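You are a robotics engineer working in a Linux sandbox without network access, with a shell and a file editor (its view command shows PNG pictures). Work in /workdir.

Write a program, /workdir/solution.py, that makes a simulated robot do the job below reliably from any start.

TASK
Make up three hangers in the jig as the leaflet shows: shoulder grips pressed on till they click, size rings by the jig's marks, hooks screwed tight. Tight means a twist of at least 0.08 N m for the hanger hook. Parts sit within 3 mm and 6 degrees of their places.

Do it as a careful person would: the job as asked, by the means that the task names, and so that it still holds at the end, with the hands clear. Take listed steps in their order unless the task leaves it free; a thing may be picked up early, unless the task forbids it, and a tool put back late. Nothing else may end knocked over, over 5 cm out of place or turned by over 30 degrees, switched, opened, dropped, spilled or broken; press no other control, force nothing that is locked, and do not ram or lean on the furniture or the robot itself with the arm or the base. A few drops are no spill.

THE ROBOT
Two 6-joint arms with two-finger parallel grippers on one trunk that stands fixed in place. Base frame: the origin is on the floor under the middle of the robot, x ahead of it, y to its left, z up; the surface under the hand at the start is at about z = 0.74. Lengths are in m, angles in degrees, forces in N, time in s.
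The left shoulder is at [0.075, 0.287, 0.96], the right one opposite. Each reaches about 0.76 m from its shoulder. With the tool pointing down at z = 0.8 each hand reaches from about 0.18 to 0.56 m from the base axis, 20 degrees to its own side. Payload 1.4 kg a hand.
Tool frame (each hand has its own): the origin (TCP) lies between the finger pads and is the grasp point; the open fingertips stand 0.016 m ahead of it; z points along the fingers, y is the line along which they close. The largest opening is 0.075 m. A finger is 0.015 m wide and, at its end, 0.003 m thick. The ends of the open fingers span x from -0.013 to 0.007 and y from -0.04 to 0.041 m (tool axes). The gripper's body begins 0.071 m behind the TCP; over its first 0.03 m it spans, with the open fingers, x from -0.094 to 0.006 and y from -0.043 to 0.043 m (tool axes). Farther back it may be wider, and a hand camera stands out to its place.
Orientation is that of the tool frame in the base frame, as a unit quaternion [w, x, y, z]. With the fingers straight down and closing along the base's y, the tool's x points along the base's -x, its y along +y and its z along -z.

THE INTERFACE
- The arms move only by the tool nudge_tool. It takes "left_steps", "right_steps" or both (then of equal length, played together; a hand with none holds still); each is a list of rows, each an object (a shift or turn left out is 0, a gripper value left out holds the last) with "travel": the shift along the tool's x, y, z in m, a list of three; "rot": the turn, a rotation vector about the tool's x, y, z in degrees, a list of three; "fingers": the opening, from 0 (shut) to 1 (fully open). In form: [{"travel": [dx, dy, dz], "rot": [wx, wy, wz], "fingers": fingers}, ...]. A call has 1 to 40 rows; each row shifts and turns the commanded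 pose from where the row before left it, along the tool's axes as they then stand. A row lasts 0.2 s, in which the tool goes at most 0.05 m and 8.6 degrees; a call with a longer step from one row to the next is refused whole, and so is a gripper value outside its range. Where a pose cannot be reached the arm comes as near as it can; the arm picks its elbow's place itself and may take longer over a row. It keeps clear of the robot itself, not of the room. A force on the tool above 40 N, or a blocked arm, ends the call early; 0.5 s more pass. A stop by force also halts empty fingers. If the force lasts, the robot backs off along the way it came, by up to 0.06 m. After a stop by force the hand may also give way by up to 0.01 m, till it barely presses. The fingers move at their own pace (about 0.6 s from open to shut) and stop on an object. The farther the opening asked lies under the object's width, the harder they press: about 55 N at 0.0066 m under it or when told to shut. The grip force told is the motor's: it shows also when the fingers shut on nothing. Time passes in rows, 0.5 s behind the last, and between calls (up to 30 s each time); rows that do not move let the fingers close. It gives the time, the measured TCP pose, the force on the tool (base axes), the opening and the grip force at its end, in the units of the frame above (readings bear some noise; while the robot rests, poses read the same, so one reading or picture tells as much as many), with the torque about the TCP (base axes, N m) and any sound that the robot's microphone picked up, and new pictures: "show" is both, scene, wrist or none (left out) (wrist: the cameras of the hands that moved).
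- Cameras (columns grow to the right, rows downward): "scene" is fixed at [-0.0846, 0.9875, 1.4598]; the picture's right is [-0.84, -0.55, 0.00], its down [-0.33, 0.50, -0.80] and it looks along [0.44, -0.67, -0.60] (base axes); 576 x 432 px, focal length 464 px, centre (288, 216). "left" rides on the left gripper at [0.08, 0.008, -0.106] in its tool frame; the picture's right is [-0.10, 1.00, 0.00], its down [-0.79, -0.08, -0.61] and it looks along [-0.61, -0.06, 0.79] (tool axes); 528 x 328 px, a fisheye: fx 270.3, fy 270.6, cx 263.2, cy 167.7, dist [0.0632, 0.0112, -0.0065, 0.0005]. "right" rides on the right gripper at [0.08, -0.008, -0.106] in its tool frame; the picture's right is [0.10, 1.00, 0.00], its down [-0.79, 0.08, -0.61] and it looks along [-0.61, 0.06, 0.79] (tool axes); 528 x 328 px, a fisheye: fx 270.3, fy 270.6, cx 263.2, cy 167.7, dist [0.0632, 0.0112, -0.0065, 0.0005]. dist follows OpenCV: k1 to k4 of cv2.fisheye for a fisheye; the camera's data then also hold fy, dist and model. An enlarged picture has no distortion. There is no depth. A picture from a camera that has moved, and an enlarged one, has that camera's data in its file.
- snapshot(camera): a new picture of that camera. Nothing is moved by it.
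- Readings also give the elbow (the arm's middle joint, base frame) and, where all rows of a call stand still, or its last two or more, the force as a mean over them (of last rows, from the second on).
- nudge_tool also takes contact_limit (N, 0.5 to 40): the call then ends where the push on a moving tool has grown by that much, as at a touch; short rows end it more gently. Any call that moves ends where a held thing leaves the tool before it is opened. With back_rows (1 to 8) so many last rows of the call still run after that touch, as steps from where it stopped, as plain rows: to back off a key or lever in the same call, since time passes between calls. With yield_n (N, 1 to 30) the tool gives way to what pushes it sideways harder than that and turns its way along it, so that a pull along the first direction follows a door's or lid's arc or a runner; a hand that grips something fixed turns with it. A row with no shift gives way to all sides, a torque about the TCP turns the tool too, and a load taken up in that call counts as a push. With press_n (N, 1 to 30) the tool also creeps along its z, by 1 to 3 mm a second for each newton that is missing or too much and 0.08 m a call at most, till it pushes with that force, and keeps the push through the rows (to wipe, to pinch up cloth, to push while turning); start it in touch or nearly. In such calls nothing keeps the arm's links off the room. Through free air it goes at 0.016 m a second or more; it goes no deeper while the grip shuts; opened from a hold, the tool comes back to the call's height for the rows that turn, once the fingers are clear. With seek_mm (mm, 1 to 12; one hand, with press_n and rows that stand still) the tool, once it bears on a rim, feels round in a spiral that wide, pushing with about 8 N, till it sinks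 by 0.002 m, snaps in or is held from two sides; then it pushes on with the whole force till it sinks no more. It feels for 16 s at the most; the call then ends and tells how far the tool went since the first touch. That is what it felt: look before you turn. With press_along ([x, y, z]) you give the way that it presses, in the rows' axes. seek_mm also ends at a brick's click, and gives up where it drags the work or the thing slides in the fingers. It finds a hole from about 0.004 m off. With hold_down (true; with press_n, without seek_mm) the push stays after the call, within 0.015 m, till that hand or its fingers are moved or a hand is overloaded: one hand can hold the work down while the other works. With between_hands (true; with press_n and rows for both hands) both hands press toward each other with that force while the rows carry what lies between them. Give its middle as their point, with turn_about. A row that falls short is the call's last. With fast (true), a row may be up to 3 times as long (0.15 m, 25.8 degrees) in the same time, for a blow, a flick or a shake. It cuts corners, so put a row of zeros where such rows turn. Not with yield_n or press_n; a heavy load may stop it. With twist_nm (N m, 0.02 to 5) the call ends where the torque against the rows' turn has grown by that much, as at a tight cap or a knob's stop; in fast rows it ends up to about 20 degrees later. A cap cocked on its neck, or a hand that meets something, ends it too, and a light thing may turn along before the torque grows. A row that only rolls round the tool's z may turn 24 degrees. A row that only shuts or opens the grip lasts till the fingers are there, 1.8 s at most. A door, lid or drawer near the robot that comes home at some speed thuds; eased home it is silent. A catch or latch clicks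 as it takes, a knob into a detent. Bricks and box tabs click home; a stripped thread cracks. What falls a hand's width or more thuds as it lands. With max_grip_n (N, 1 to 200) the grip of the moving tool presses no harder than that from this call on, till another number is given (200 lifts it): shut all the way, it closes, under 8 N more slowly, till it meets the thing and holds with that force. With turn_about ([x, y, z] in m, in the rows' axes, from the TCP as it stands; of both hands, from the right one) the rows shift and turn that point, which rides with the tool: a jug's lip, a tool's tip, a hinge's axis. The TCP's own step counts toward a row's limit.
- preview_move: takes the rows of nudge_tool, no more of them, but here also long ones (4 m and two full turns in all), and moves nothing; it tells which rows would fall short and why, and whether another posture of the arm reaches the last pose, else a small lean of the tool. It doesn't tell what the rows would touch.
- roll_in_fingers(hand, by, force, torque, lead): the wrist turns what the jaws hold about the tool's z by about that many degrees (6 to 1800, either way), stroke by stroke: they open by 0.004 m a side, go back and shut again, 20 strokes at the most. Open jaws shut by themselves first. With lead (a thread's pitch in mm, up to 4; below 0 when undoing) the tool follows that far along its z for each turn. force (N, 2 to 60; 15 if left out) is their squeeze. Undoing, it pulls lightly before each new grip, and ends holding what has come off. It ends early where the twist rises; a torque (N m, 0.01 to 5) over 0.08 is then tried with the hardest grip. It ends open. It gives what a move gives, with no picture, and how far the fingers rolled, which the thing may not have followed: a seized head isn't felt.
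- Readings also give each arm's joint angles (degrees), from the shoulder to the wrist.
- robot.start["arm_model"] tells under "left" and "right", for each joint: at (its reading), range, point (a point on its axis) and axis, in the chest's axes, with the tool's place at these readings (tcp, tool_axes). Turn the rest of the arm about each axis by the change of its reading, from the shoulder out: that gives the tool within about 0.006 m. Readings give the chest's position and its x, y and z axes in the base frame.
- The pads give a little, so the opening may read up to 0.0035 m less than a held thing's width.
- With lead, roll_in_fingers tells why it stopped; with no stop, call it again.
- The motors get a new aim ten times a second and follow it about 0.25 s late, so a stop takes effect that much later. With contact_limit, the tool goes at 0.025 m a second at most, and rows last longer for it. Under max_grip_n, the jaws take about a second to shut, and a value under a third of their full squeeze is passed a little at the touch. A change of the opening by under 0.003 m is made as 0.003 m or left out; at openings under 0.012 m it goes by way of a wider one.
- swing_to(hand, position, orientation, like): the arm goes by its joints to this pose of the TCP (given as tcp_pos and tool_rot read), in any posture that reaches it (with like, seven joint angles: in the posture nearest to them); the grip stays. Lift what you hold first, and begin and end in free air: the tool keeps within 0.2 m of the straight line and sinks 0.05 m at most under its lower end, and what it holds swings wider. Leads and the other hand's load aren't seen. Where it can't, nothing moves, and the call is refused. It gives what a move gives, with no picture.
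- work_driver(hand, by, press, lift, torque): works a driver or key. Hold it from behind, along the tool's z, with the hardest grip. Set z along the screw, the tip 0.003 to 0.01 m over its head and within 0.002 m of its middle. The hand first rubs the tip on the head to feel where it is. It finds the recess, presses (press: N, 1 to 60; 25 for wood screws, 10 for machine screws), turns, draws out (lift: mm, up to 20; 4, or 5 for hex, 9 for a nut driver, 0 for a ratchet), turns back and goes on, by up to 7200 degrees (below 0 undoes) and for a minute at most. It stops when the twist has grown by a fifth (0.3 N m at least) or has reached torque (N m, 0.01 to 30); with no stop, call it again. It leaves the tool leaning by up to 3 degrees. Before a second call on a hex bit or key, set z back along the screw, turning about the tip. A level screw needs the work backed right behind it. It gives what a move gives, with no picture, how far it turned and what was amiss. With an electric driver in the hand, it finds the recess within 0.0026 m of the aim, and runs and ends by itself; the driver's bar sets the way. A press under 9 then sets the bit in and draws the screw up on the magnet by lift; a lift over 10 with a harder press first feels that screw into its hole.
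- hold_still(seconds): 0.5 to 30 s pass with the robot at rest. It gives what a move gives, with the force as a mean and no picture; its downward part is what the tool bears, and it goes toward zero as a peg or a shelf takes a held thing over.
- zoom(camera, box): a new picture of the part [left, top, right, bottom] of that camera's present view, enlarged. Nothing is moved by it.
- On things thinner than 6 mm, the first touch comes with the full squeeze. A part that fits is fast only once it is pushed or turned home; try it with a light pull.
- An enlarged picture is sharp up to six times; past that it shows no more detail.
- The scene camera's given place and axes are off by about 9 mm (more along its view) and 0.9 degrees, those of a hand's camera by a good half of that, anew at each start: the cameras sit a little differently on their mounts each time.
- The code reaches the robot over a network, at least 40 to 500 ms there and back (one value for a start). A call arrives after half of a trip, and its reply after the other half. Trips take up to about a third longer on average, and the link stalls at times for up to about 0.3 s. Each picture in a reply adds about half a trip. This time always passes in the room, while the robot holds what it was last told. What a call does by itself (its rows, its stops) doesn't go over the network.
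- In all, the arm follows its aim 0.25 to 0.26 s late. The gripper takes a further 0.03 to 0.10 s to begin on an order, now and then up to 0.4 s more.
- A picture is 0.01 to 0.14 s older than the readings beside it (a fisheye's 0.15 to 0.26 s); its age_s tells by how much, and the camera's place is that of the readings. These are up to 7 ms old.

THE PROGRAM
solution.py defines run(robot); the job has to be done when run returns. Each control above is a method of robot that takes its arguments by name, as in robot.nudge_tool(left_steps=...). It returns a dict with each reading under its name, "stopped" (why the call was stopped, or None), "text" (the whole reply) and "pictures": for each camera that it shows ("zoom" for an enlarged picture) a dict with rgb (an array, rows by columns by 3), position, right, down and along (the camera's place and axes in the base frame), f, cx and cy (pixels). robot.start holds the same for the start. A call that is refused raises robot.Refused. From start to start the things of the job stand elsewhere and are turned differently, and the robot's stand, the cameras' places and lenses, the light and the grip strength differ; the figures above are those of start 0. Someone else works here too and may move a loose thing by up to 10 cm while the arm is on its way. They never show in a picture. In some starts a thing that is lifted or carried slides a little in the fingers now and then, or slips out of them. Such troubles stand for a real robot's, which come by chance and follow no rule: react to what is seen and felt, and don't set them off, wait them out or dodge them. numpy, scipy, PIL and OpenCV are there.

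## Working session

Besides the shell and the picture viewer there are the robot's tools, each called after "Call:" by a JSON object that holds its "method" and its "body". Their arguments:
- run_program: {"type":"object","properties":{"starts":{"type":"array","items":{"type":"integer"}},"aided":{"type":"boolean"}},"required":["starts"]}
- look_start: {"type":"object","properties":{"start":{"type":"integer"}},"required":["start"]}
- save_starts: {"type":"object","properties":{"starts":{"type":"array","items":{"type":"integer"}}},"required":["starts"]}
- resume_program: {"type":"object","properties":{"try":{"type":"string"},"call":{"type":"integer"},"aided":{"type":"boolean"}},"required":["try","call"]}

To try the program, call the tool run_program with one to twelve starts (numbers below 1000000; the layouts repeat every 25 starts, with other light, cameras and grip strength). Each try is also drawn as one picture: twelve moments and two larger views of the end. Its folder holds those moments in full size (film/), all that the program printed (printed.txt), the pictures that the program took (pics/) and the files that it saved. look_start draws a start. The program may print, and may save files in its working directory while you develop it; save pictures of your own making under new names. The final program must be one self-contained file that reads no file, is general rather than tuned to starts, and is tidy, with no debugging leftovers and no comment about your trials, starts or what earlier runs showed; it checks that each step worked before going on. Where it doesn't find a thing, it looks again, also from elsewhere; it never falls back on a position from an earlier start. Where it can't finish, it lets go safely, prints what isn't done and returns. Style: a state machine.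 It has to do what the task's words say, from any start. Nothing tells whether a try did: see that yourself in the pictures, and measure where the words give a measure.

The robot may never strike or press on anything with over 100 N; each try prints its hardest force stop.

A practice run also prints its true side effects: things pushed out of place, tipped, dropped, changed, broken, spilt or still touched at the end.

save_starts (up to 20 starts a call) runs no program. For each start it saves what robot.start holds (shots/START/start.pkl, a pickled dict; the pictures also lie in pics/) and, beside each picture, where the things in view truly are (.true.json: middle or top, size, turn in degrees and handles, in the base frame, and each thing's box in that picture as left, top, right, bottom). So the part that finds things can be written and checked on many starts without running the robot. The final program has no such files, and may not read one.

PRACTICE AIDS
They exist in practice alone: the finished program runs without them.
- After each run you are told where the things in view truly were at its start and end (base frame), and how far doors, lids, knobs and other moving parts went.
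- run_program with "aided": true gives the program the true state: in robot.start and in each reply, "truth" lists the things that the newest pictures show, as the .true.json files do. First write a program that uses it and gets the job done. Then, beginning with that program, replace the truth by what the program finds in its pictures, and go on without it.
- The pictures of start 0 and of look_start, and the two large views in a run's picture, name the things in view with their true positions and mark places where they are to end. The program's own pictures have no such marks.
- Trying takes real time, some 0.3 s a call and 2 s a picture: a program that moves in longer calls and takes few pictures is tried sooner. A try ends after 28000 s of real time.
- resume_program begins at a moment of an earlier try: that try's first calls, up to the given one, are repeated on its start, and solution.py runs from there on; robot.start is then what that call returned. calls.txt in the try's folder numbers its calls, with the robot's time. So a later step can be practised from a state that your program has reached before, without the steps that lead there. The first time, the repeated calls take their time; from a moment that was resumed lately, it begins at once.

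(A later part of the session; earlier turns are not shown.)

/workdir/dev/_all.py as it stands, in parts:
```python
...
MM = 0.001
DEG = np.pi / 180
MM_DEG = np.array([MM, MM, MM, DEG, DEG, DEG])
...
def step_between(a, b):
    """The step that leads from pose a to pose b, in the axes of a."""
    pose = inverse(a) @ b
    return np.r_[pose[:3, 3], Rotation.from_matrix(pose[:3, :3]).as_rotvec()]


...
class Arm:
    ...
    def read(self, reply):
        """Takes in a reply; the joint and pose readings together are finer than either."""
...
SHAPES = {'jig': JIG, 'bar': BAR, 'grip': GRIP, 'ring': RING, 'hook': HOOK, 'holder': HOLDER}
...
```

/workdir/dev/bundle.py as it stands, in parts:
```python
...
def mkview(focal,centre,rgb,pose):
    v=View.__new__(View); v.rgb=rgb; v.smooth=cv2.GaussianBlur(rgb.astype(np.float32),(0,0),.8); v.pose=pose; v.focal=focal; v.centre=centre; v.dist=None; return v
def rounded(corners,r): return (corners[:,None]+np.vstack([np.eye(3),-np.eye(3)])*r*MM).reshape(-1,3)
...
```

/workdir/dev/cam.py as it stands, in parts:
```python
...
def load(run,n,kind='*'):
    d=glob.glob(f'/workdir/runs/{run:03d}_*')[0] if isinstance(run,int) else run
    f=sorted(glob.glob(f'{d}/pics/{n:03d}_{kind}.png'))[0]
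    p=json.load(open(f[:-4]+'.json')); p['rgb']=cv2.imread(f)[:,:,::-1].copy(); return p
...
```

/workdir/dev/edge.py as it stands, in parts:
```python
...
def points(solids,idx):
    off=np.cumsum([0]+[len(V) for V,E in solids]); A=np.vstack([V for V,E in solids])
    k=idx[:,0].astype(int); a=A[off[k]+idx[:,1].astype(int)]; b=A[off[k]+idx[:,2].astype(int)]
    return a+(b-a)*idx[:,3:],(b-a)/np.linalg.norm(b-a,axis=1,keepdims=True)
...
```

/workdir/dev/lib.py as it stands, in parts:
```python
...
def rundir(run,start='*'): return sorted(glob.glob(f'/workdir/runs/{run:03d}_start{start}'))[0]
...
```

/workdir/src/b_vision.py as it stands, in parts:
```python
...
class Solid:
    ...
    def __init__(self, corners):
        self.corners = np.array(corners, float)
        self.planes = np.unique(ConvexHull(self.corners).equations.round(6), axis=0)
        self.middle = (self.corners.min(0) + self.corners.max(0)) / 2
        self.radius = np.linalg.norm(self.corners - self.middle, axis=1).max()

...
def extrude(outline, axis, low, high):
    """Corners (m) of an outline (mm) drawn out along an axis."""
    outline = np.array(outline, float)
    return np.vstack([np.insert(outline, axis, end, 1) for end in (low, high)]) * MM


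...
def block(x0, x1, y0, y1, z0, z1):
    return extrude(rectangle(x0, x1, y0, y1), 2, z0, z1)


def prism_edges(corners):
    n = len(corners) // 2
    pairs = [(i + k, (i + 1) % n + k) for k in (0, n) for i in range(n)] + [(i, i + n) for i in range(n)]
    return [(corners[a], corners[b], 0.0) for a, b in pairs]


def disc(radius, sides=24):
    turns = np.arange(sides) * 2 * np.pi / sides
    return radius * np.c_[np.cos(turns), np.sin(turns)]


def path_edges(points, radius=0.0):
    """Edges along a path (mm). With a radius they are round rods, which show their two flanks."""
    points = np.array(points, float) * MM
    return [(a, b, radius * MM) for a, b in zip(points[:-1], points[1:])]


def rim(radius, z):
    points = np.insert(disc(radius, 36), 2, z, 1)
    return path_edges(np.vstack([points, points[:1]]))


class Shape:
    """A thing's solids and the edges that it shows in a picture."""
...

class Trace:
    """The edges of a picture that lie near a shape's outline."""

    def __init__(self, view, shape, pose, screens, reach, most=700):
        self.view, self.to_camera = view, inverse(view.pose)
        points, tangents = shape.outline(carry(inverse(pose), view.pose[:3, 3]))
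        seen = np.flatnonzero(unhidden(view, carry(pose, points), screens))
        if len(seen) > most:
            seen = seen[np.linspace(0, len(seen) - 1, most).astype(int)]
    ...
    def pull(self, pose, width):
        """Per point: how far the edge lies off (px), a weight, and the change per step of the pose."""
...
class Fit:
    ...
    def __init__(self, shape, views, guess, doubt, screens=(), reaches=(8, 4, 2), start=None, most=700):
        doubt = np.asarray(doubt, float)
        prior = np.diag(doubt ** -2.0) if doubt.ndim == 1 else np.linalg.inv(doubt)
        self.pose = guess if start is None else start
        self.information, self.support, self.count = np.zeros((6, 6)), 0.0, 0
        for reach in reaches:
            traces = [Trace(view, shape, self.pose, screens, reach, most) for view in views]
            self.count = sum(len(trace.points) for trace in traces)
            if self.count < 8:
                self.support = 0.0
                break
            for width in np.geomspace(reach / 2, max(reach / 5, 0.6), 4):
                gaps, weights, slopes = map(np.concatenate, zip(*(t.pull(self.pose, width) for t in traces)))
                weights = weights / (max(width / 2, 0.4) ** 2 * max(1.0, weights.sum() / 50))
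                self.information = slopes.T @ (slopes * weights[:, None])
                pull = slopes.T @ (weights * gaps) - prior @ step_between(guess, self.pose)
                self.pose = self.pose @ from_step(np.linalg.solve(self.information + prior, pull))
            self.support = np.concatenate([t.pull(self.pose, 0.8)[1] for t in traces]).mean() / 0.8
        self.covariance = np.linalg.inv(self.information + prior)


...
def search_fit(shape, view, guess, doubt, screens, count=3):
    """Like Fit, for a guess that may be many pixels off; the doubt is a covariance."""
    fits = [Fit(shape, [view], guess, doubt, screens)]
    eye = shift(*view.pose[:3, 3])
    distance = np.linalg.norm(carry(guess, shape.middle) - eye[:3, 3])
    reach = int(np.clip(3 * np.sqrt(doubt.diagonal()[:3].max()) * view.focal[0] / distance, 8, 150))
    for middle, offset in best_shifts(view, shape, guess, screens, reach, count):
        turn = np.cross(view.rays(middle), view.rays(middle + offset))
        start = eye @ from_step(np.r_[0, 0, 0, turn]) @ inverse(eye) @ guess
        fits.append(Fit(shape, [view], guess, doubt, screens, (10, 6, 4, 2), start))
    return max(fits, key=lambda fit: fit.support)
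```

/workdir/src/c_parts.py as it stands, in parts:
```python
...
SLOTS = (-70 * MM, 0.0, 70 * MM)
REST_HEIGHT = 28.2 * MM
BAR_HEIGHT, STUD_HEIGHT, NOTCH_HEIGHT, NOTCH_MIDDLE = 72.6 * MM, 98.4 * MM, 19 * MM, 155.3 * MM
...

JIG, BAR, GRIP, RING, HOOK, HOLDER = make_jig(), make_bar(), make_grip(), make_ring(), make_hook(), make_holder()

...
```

View /workdir/m.png

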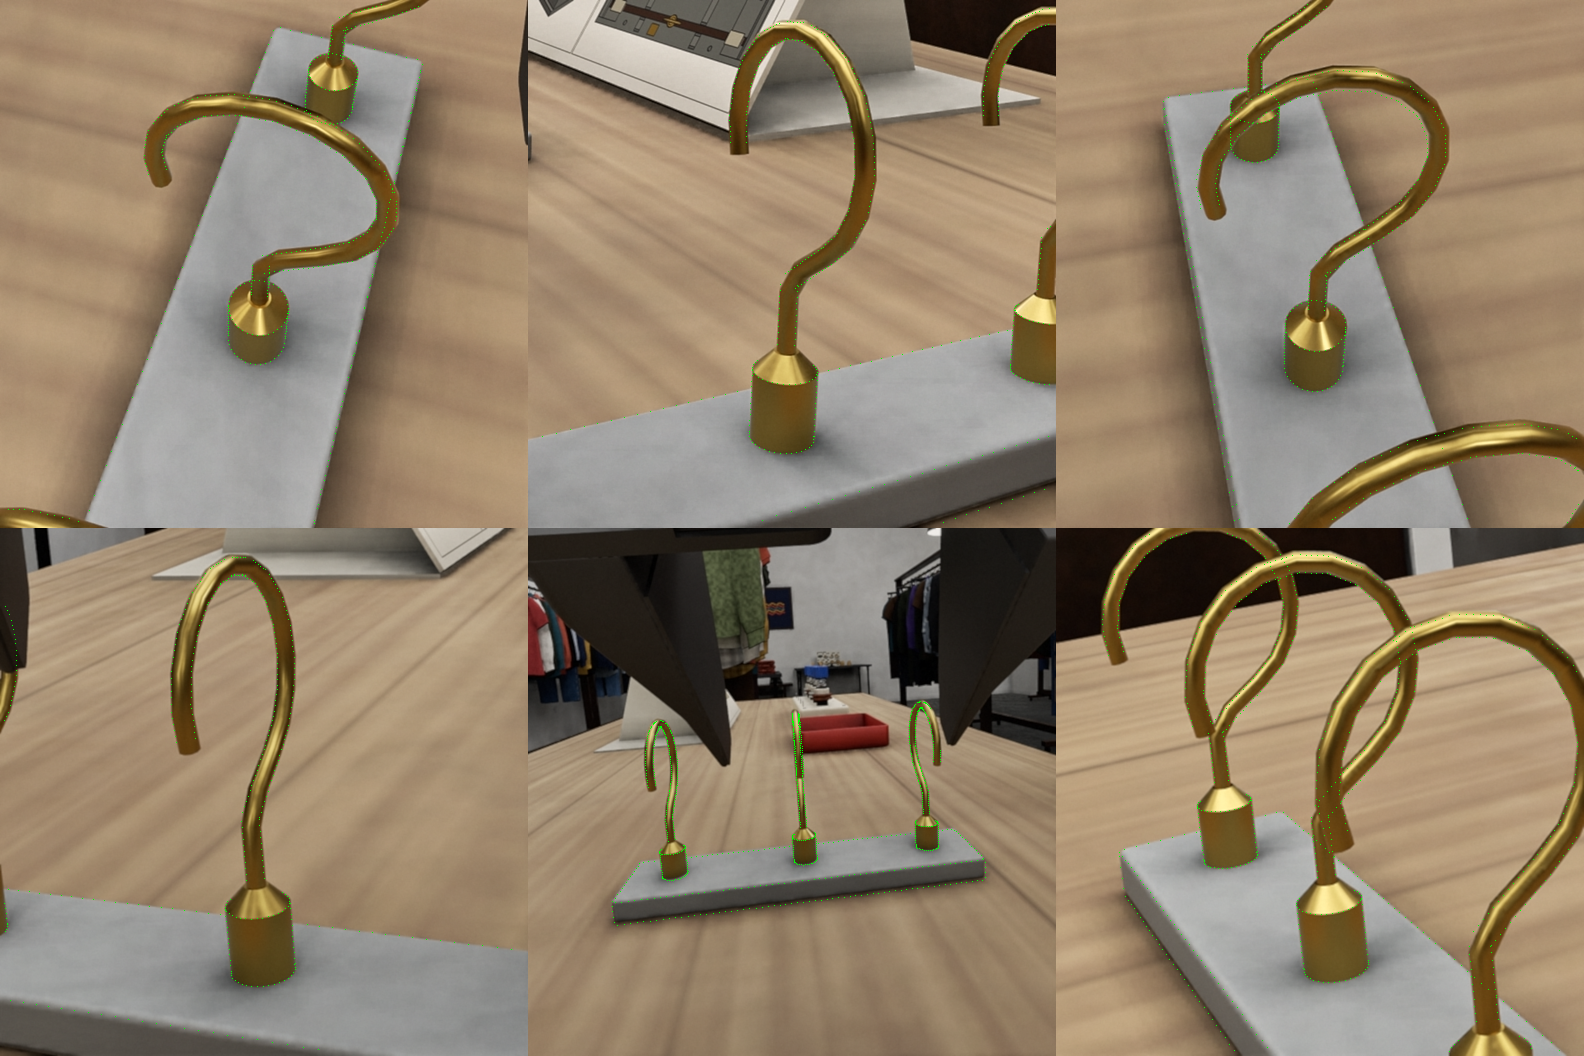

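```bash
cd /workdir && python3 - <<'E'
s=open('src/c_parts.py').read()
a=s.index('REST_HEIGHT = '); b=s.index('JIG, BAR, GRIP')
s=s[:a]+'''REST_HEIGHT = 30.1 * MM
BAR_HEIGHT, STUD_HEIGHT, NOTCH_HEIGHT, NOTCH_MIDDLE = 74 * MM, 99 * MM, 19.6 * MM, 155.5 * MM
GRIP_HEIGHT, GRIP_SEAT = 15.7 * MM, 11 * MM
RING_HEIGHT = 14 * MM
LOOP_RADIUS, LOOP_HEIGHT = 22 * MM, 59.8 * MM
HOLDER_HEIGHT = 12.2 * MM
PEGS = (-70 * MM, 0.0, 70 * MM)


def make_jig():
    """Origin: middle of the plate's underside; x runs across the slots, y along them."""
    prisms = []
    for s in (-1, 1):
        prisms.append(block(-95, 95, s * 142.2, s * 194.7, 12.1, 29.8))
        stop = [(180.7, 29.8), (195, 29.8), (195, 39.05), (185, 39.05), (180.7, 34)]
        prisms.append(extrude([(s * y, z) for y, z in stop], 0, -95, 95))
        for a, b in ((-99.85, -76.55), (-63.45, -6.55), (6.55, 63.45), (76.55, 99.85)):
            post = [(a, 12.1), (b, 12.1), (b, 68), (b - 3.8, 76), (a + 3.8, 76), (a, 68)]
            prisms.append(extrude(post, 1, s * 75 - 6.95, s * 75 + 6.95))
    plate = block(-104, 104, -198.2, 198.2, 0.2, 12.1)
    edges = [edge for corners in prisms for edge in prism_edges(corners)] + prism_edges(plate)[4:8]
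    return Shape(prisms + [plate], edges)


def make_bar():
    """Origin: on the stud's axis, level with the feet; y runs along the bar, z along the stud."""
    half = [(0, 45.4), (22.45, 45.4), (132.6, 1.3), (178.5, 1.3), (178.5, 22.2), (174.8, 22.2), (173.5, 18.2),
            (138.8, 18.2), (136.8, 22.6), (132.2, 22.9), (21.9, 72.3), (0, 72.3)]
    wood = [block(-4.55, 4.55, -21.9, 21.9, 45.4, 72.3)]
    edges = path_edges(np.linspace((0, 0, 74.5), (0, 0, 97), 40), 2.4)
    for s in (-1, 1):
        for corners in ((1, 2, 9, 10), (2, 7, 8, 9), (2, 3, 6, 7), (3, 4, 5, 6)):
            wood.append(extrude([(s * half[k][0], half[k][1]) for k in corners], 0, -4.55, 4.55))
        for x in (-4.55, 4.55):
            edges += path_edges([(x, s * y, z) for y, z in half], 1.3)
        edges += path_edges([(-4.55, s * 178.5, 22.2), (4.55, s * 178.5, 22.2)], 1.3)
    return Shape([rounded(corners, 1.3) for corners in wood] + [extrude(disc(2.1, 8), 2, 73, 99)], edges)


def make_grip():
    """Origin: between the feet; y runs along the channel."""
    legs = [extrude([(s * 10.25, 0), (s * 10.25, 9.5), (s * 6.3, 9.5), (s * 6.3, 2), (s * 8, 0)], 1, -16, 16)
            for s in (-1, 1)]
    back = block(-9.35, 9.35, -15.1, 15.1, 10.3, 14.9)
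    return Shape(legs + [rounded(back, 0.8)],
                 prism_edges(legs[0]) + prism_edges(legs[1]) + prism_edges(back, 0.8)[4:], MM)


def make_ring():
    edges = rim(10.03, 0.7) + rim(10.03, 13.15) + rim(9.3, 14) + rim(2.9, 13.9)
    return Shape([np.vstack([extrude(disc(10.03), 2, 0.7, 13.15), extrude(disc(9.3), 2, 0, 13.9)])],
                 edges + path_edges(np.linspace((0, 0, 0.7), (0, 0, 13.15), 20), 10.03), MM)


def make_hook():
    """Origin: middle of the ferrule's mouth; the loop lies in the x-z plane and is open toward +x."""
    turns = np.linspace(236, -15, 15) * DEG
    wire = np.vstack([[(0, 0, 18.5), (0, 0, 32)], np.c_[22 * np.cos(turns), 0 * turns, 59.8 + 22 * np.sin(turns)]])
    edges = rim(6.42, 0) + rim(6.42, 14) + path_edges(np.linspace((0, 0, 0), (0, 0, 14), 25), 6.42)
    rods = [rounded(np.array([a, b]) * MM, 1.2) for a, b in zip(wire[:-2:2], wire[2::2])]
    return Shape([np.vstack([extrude(disc(6.42), 2, 0, 14), extrude(disc(2.2), 2, 14, 18.5)])] + rods,
                 edges + path_edges(wire, 1.7), 1.5 * MM)


def make_holder():
    """Origin: middle of the underside; the pegs stand along x."""
    plate = block(-94.7, 94.7, -21.75, 21.75, 0, 11.6)
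    return Shape([plate], prism_edges(plate))


'''+s[b:]
open('src/c_parts.py','w').write(s)
s=open('src/b_vision.py').read()
s=s.replace('''def prism_edges(corners):''','''def rounded(corners, radius):
    """Corners of a body grown all round by a radius (mm)."""
    return (corners[:, None] + np.vstack([np.eye(3), -np.eye(3)]) * radius * MM).reshape(-1, 3)


def prism_edges(corners, radius=0.0):''').replace("return [(corners[a], corners[b], 0.0) for a, b in pairs]","return [(corners[a], corners[b], radius * MM) for a, b in pairs]")
s=s.replace('''        self.corners = np.array(corners, float)
        self.planes = np.unique(ConvexHull(self.corners).equations.round(6), axis=0)''','''        hull = ConvexHull(corners)
        self.corners, self.planes = hull.points[hull.vertices], np.unique(hull.equations.round(6), axis=0)''')
s=s.replace('''                gaps, weights, slopes = map(np.concatenate, zip(*(t.pull(self.pose, width) for t in traces)))
                weights = weights / (max(width / 2, 0.4) ** 2 * max(1.0, weights.sum() / 50))
''','''                gaps, weights, slopes = map(np.concatenate, zip(*(t.pull(self.pose, width) for t in traces)))
                noise = max(width / 2, 0.4) ** 2 + (MODEL_ERROR * np.linalg.norm(slopes[:, :3], axis=1)) ** 2
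                weights = weights / (noise * max(1.0, weights.sum() / (INDEPENDENT_EDGES * len(views))))
''')
s=s.replace('''            self.support = np.concatenate([t.pull(self.pose, 0.8)[1] for t in traces]).mean() / 0.8
        self.covariance = np.linalg.inv(self.information + prior)
''','''            self.support = np.concatenate([t.pull(self.pose, 0.9)[1] for t in traces]).mean() / 0.8
        self.covariance, moved = np.linalg.inv(self.information + prior), step_between(guess, self.pose)
        self.surprise = moved @ prior @ moved
''')
s=s.replace('''    return max(fits, key=lambda fit: fit.support)''','''    most = max(fit.count for fit in fits) + 1
    return max(fits, key=lambda fit: fit.support * np.sqrt(fit.count / most) - 0.006 * fit.surprise)''')
s=s.replace('''class Trace:''','''MODEL_ERROR, INDEPENDENT_EDGES = 0.12 * MM, 24


class Trace:''')
open('src/b_vision.py','w').write(s)
E
cat > dev/t35.py <<'E'
# refit saved pictures with the current models: python3 t35.py RUN n...
from bundle import *
run=rundir(int(sys.argv[1]))
for n in sys.argv[2:]:
    kind,guess,old,cam,focal,centre,dist,rgb=pickle.load(open(f'{run}/o{int(n):03d}.pkl','rb'))
    v=mkview(focal,centre,rgb,cam)
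    f=search_fit(SHAPES[kind],v,guess,np.diag((np.array([3,3,3,3,3,3])*MM_DEG)**2),())
    d=step_between(guess,f.pose); R=guess[:3,:3]
    print(n,kind,f'{f.support:.2f}',f.count,np.r_[R@d[:3],R@d[3:]]/MM_DEG,np.sqrt(f.covariance.diagonal())/MM_DEG)
E
cd dev; python3 t35.py 10 1 2 3 5 6 14 16 17 25 27 28; python3 t35.py 15 1 2 25 26 8 32
```

```text
1 bar 0.95 387 [ 0.2   2.23  2.57 -2.   -0.27  0.46] [0.69 0.09 0.06 0.04 0.68 0.57]
2 bar 0.87 390 [ 0.3  -1.12  1.38 -2.59 -2.34  0.13] [0.63 0.1  0.05 0.05 0.65 0.47]
3 bar 0.88 340 [ 3.99 -1.34  3.34 -1.84 -0.09  0.03] [0.75 0.11 0.06 0.04 0.84 0.44]
5 bar 0.85 341 [ 0.2  -0.68 -0.56  0.37 -0.53  0.35] [0.81 0.1  0.06 0.05 0.9  0.47]
6 bar 0.88 345 [-2.86 -0.66 -0.09 -0.08  4.78 -1.08] [0.8  0.09 0.07 0.06 0.63 0.62]
14 bar 0.85 373 [ 2.62 -0.35  2.63 -0.86 -1.49  0.45] [0.79 0.1  0.06 0.06 0.77 0.43]
16 bar 0.89 373 [-2.13 -0.49 -0.52  0.15  1.97  1.07] [0.8  0.1  0.06 0.06 0.77 0.44]
17 bar 0.91 360 [-2.12 -0.6  -0.13  0.13  0.21 -0.06] [0.64 0.19 0.13 0.12 0.54 0.6 ]
25 bar 0.89 377 [ 0.91  0.07 -1.24  1.67 -1.36  0.39] [0.82 0.1  0.06 0.06 0.82 0.44]
27 bar 0.82 377 [-0.39  0.14 -0.29  0.59  1.51  0.68] [0.79 0.1  0.07 0.06 0.77 0.45]
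28 bar 0.88 365 [-2.12 -0.92 -0.34 -0.04  0.03 -0.25] [0.54 0.28 0.21 0.19 0.45 0.58]
1 ring 0.94 238 [ 4.54 -2.24  4.45 -0.08  0.4   0.12] [0.12 0.54 0.29 0.43 0.38 2.56]
2 ring 0.89 231 [-0.62 -4.62 -1.94  0.96  0.21  0.12] [0.1  0.56 0.21 0.4  0.38 2.64]
25 ring 0.90 257 [ 1.93 -1.38  1.09  0.22  0.93 -0.  ] [0.39 0.35 0.44 0.44 0.45 2.46]
26 ring 0.91 251 [ 2.53 -2.85 -3.14 -0.01  0.08 -0.06] [0.37 0.34 0.35 0.43 0.43 2.49]
8 bar 0.83 234 [-0.36 -0.74  0.8   0.11  0.65  0.59] [0.44 0.52 0.36 0.23 0.46 0.48]
32 bar 0.82 255 [ 1.58 -0.81 -0.94 -0.41 -0.07 -0.13] [0.33 0.76 0.63 0.28 0.3  0.29]
```

```bash
cd /workdir && ls && wc -l src/*.py dev/*.py
```

```text
build.py
dev
m.png
m2.png
pics
runs
shots
solution.py
src
start0
tab.py
   176 src/a_geometry.py
   297 src/b_vision.py
   127 src/c_parts.py
    82 src/d_calibration.py
   208 src/e_arm.py
    93 src/f_finding.py
   195 src/g_cell.py
   136 src/h_planning.py
    66 src/i_handling.py
  1380 dev/_all.py
    42 dev/base0.py
    93 dev/bundle.py
    29 dev/cam.py
    49 dev/edge.py
    66 dev/h.py
    10 dev/jigm.py
    32 dev/kin0.py
    23 dev/lib.py
    14 dev/mont.py
     5 dev/om.py
    45 dev/pfit.py
     8 dev/t1.py
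     9 dev/t10.py
     5 dev/t11.py
    24 dev/t12.py
    28 dev/t13.py
    26 dev/t14.py
     8 dev/t15.py
    25 dev/t16.py
    25 dev/t17.py
    27 dev/t18.py
    16 dev/t19.py
    21 dev/t2.py
    24 dev/t20.py
    19 dev/t21.py
    10 dev/t22.py
    22 dev/t23.py
    13 dev/t24.py
    10 dev/t25.py
    16 dev/t26.py
    26 dev/t27.py
     9 dev/t28.py
    13 dev/t29.py
    46 dev/t3.py
    15 dev/t30.py
     5 dev/t31.py
    12 dev/t32.py
    11 dev/t33.py
    12 dev/t34.py
     9 dev/t35.py
    35 dev/t4.py
    34 dev/t5.py
    14 dev/t6.py
    35 dev/t7.py
     9 dev/t8.py
     3 dev/t9.py
    10 dev/truthcell.py
    11 dev/x1.py
     4 dev/x2.py
    29 dev/x3.py
    42 dev/x4.py
     6 dev/x5.py
    18 dev/x6.py
  3912 total
```

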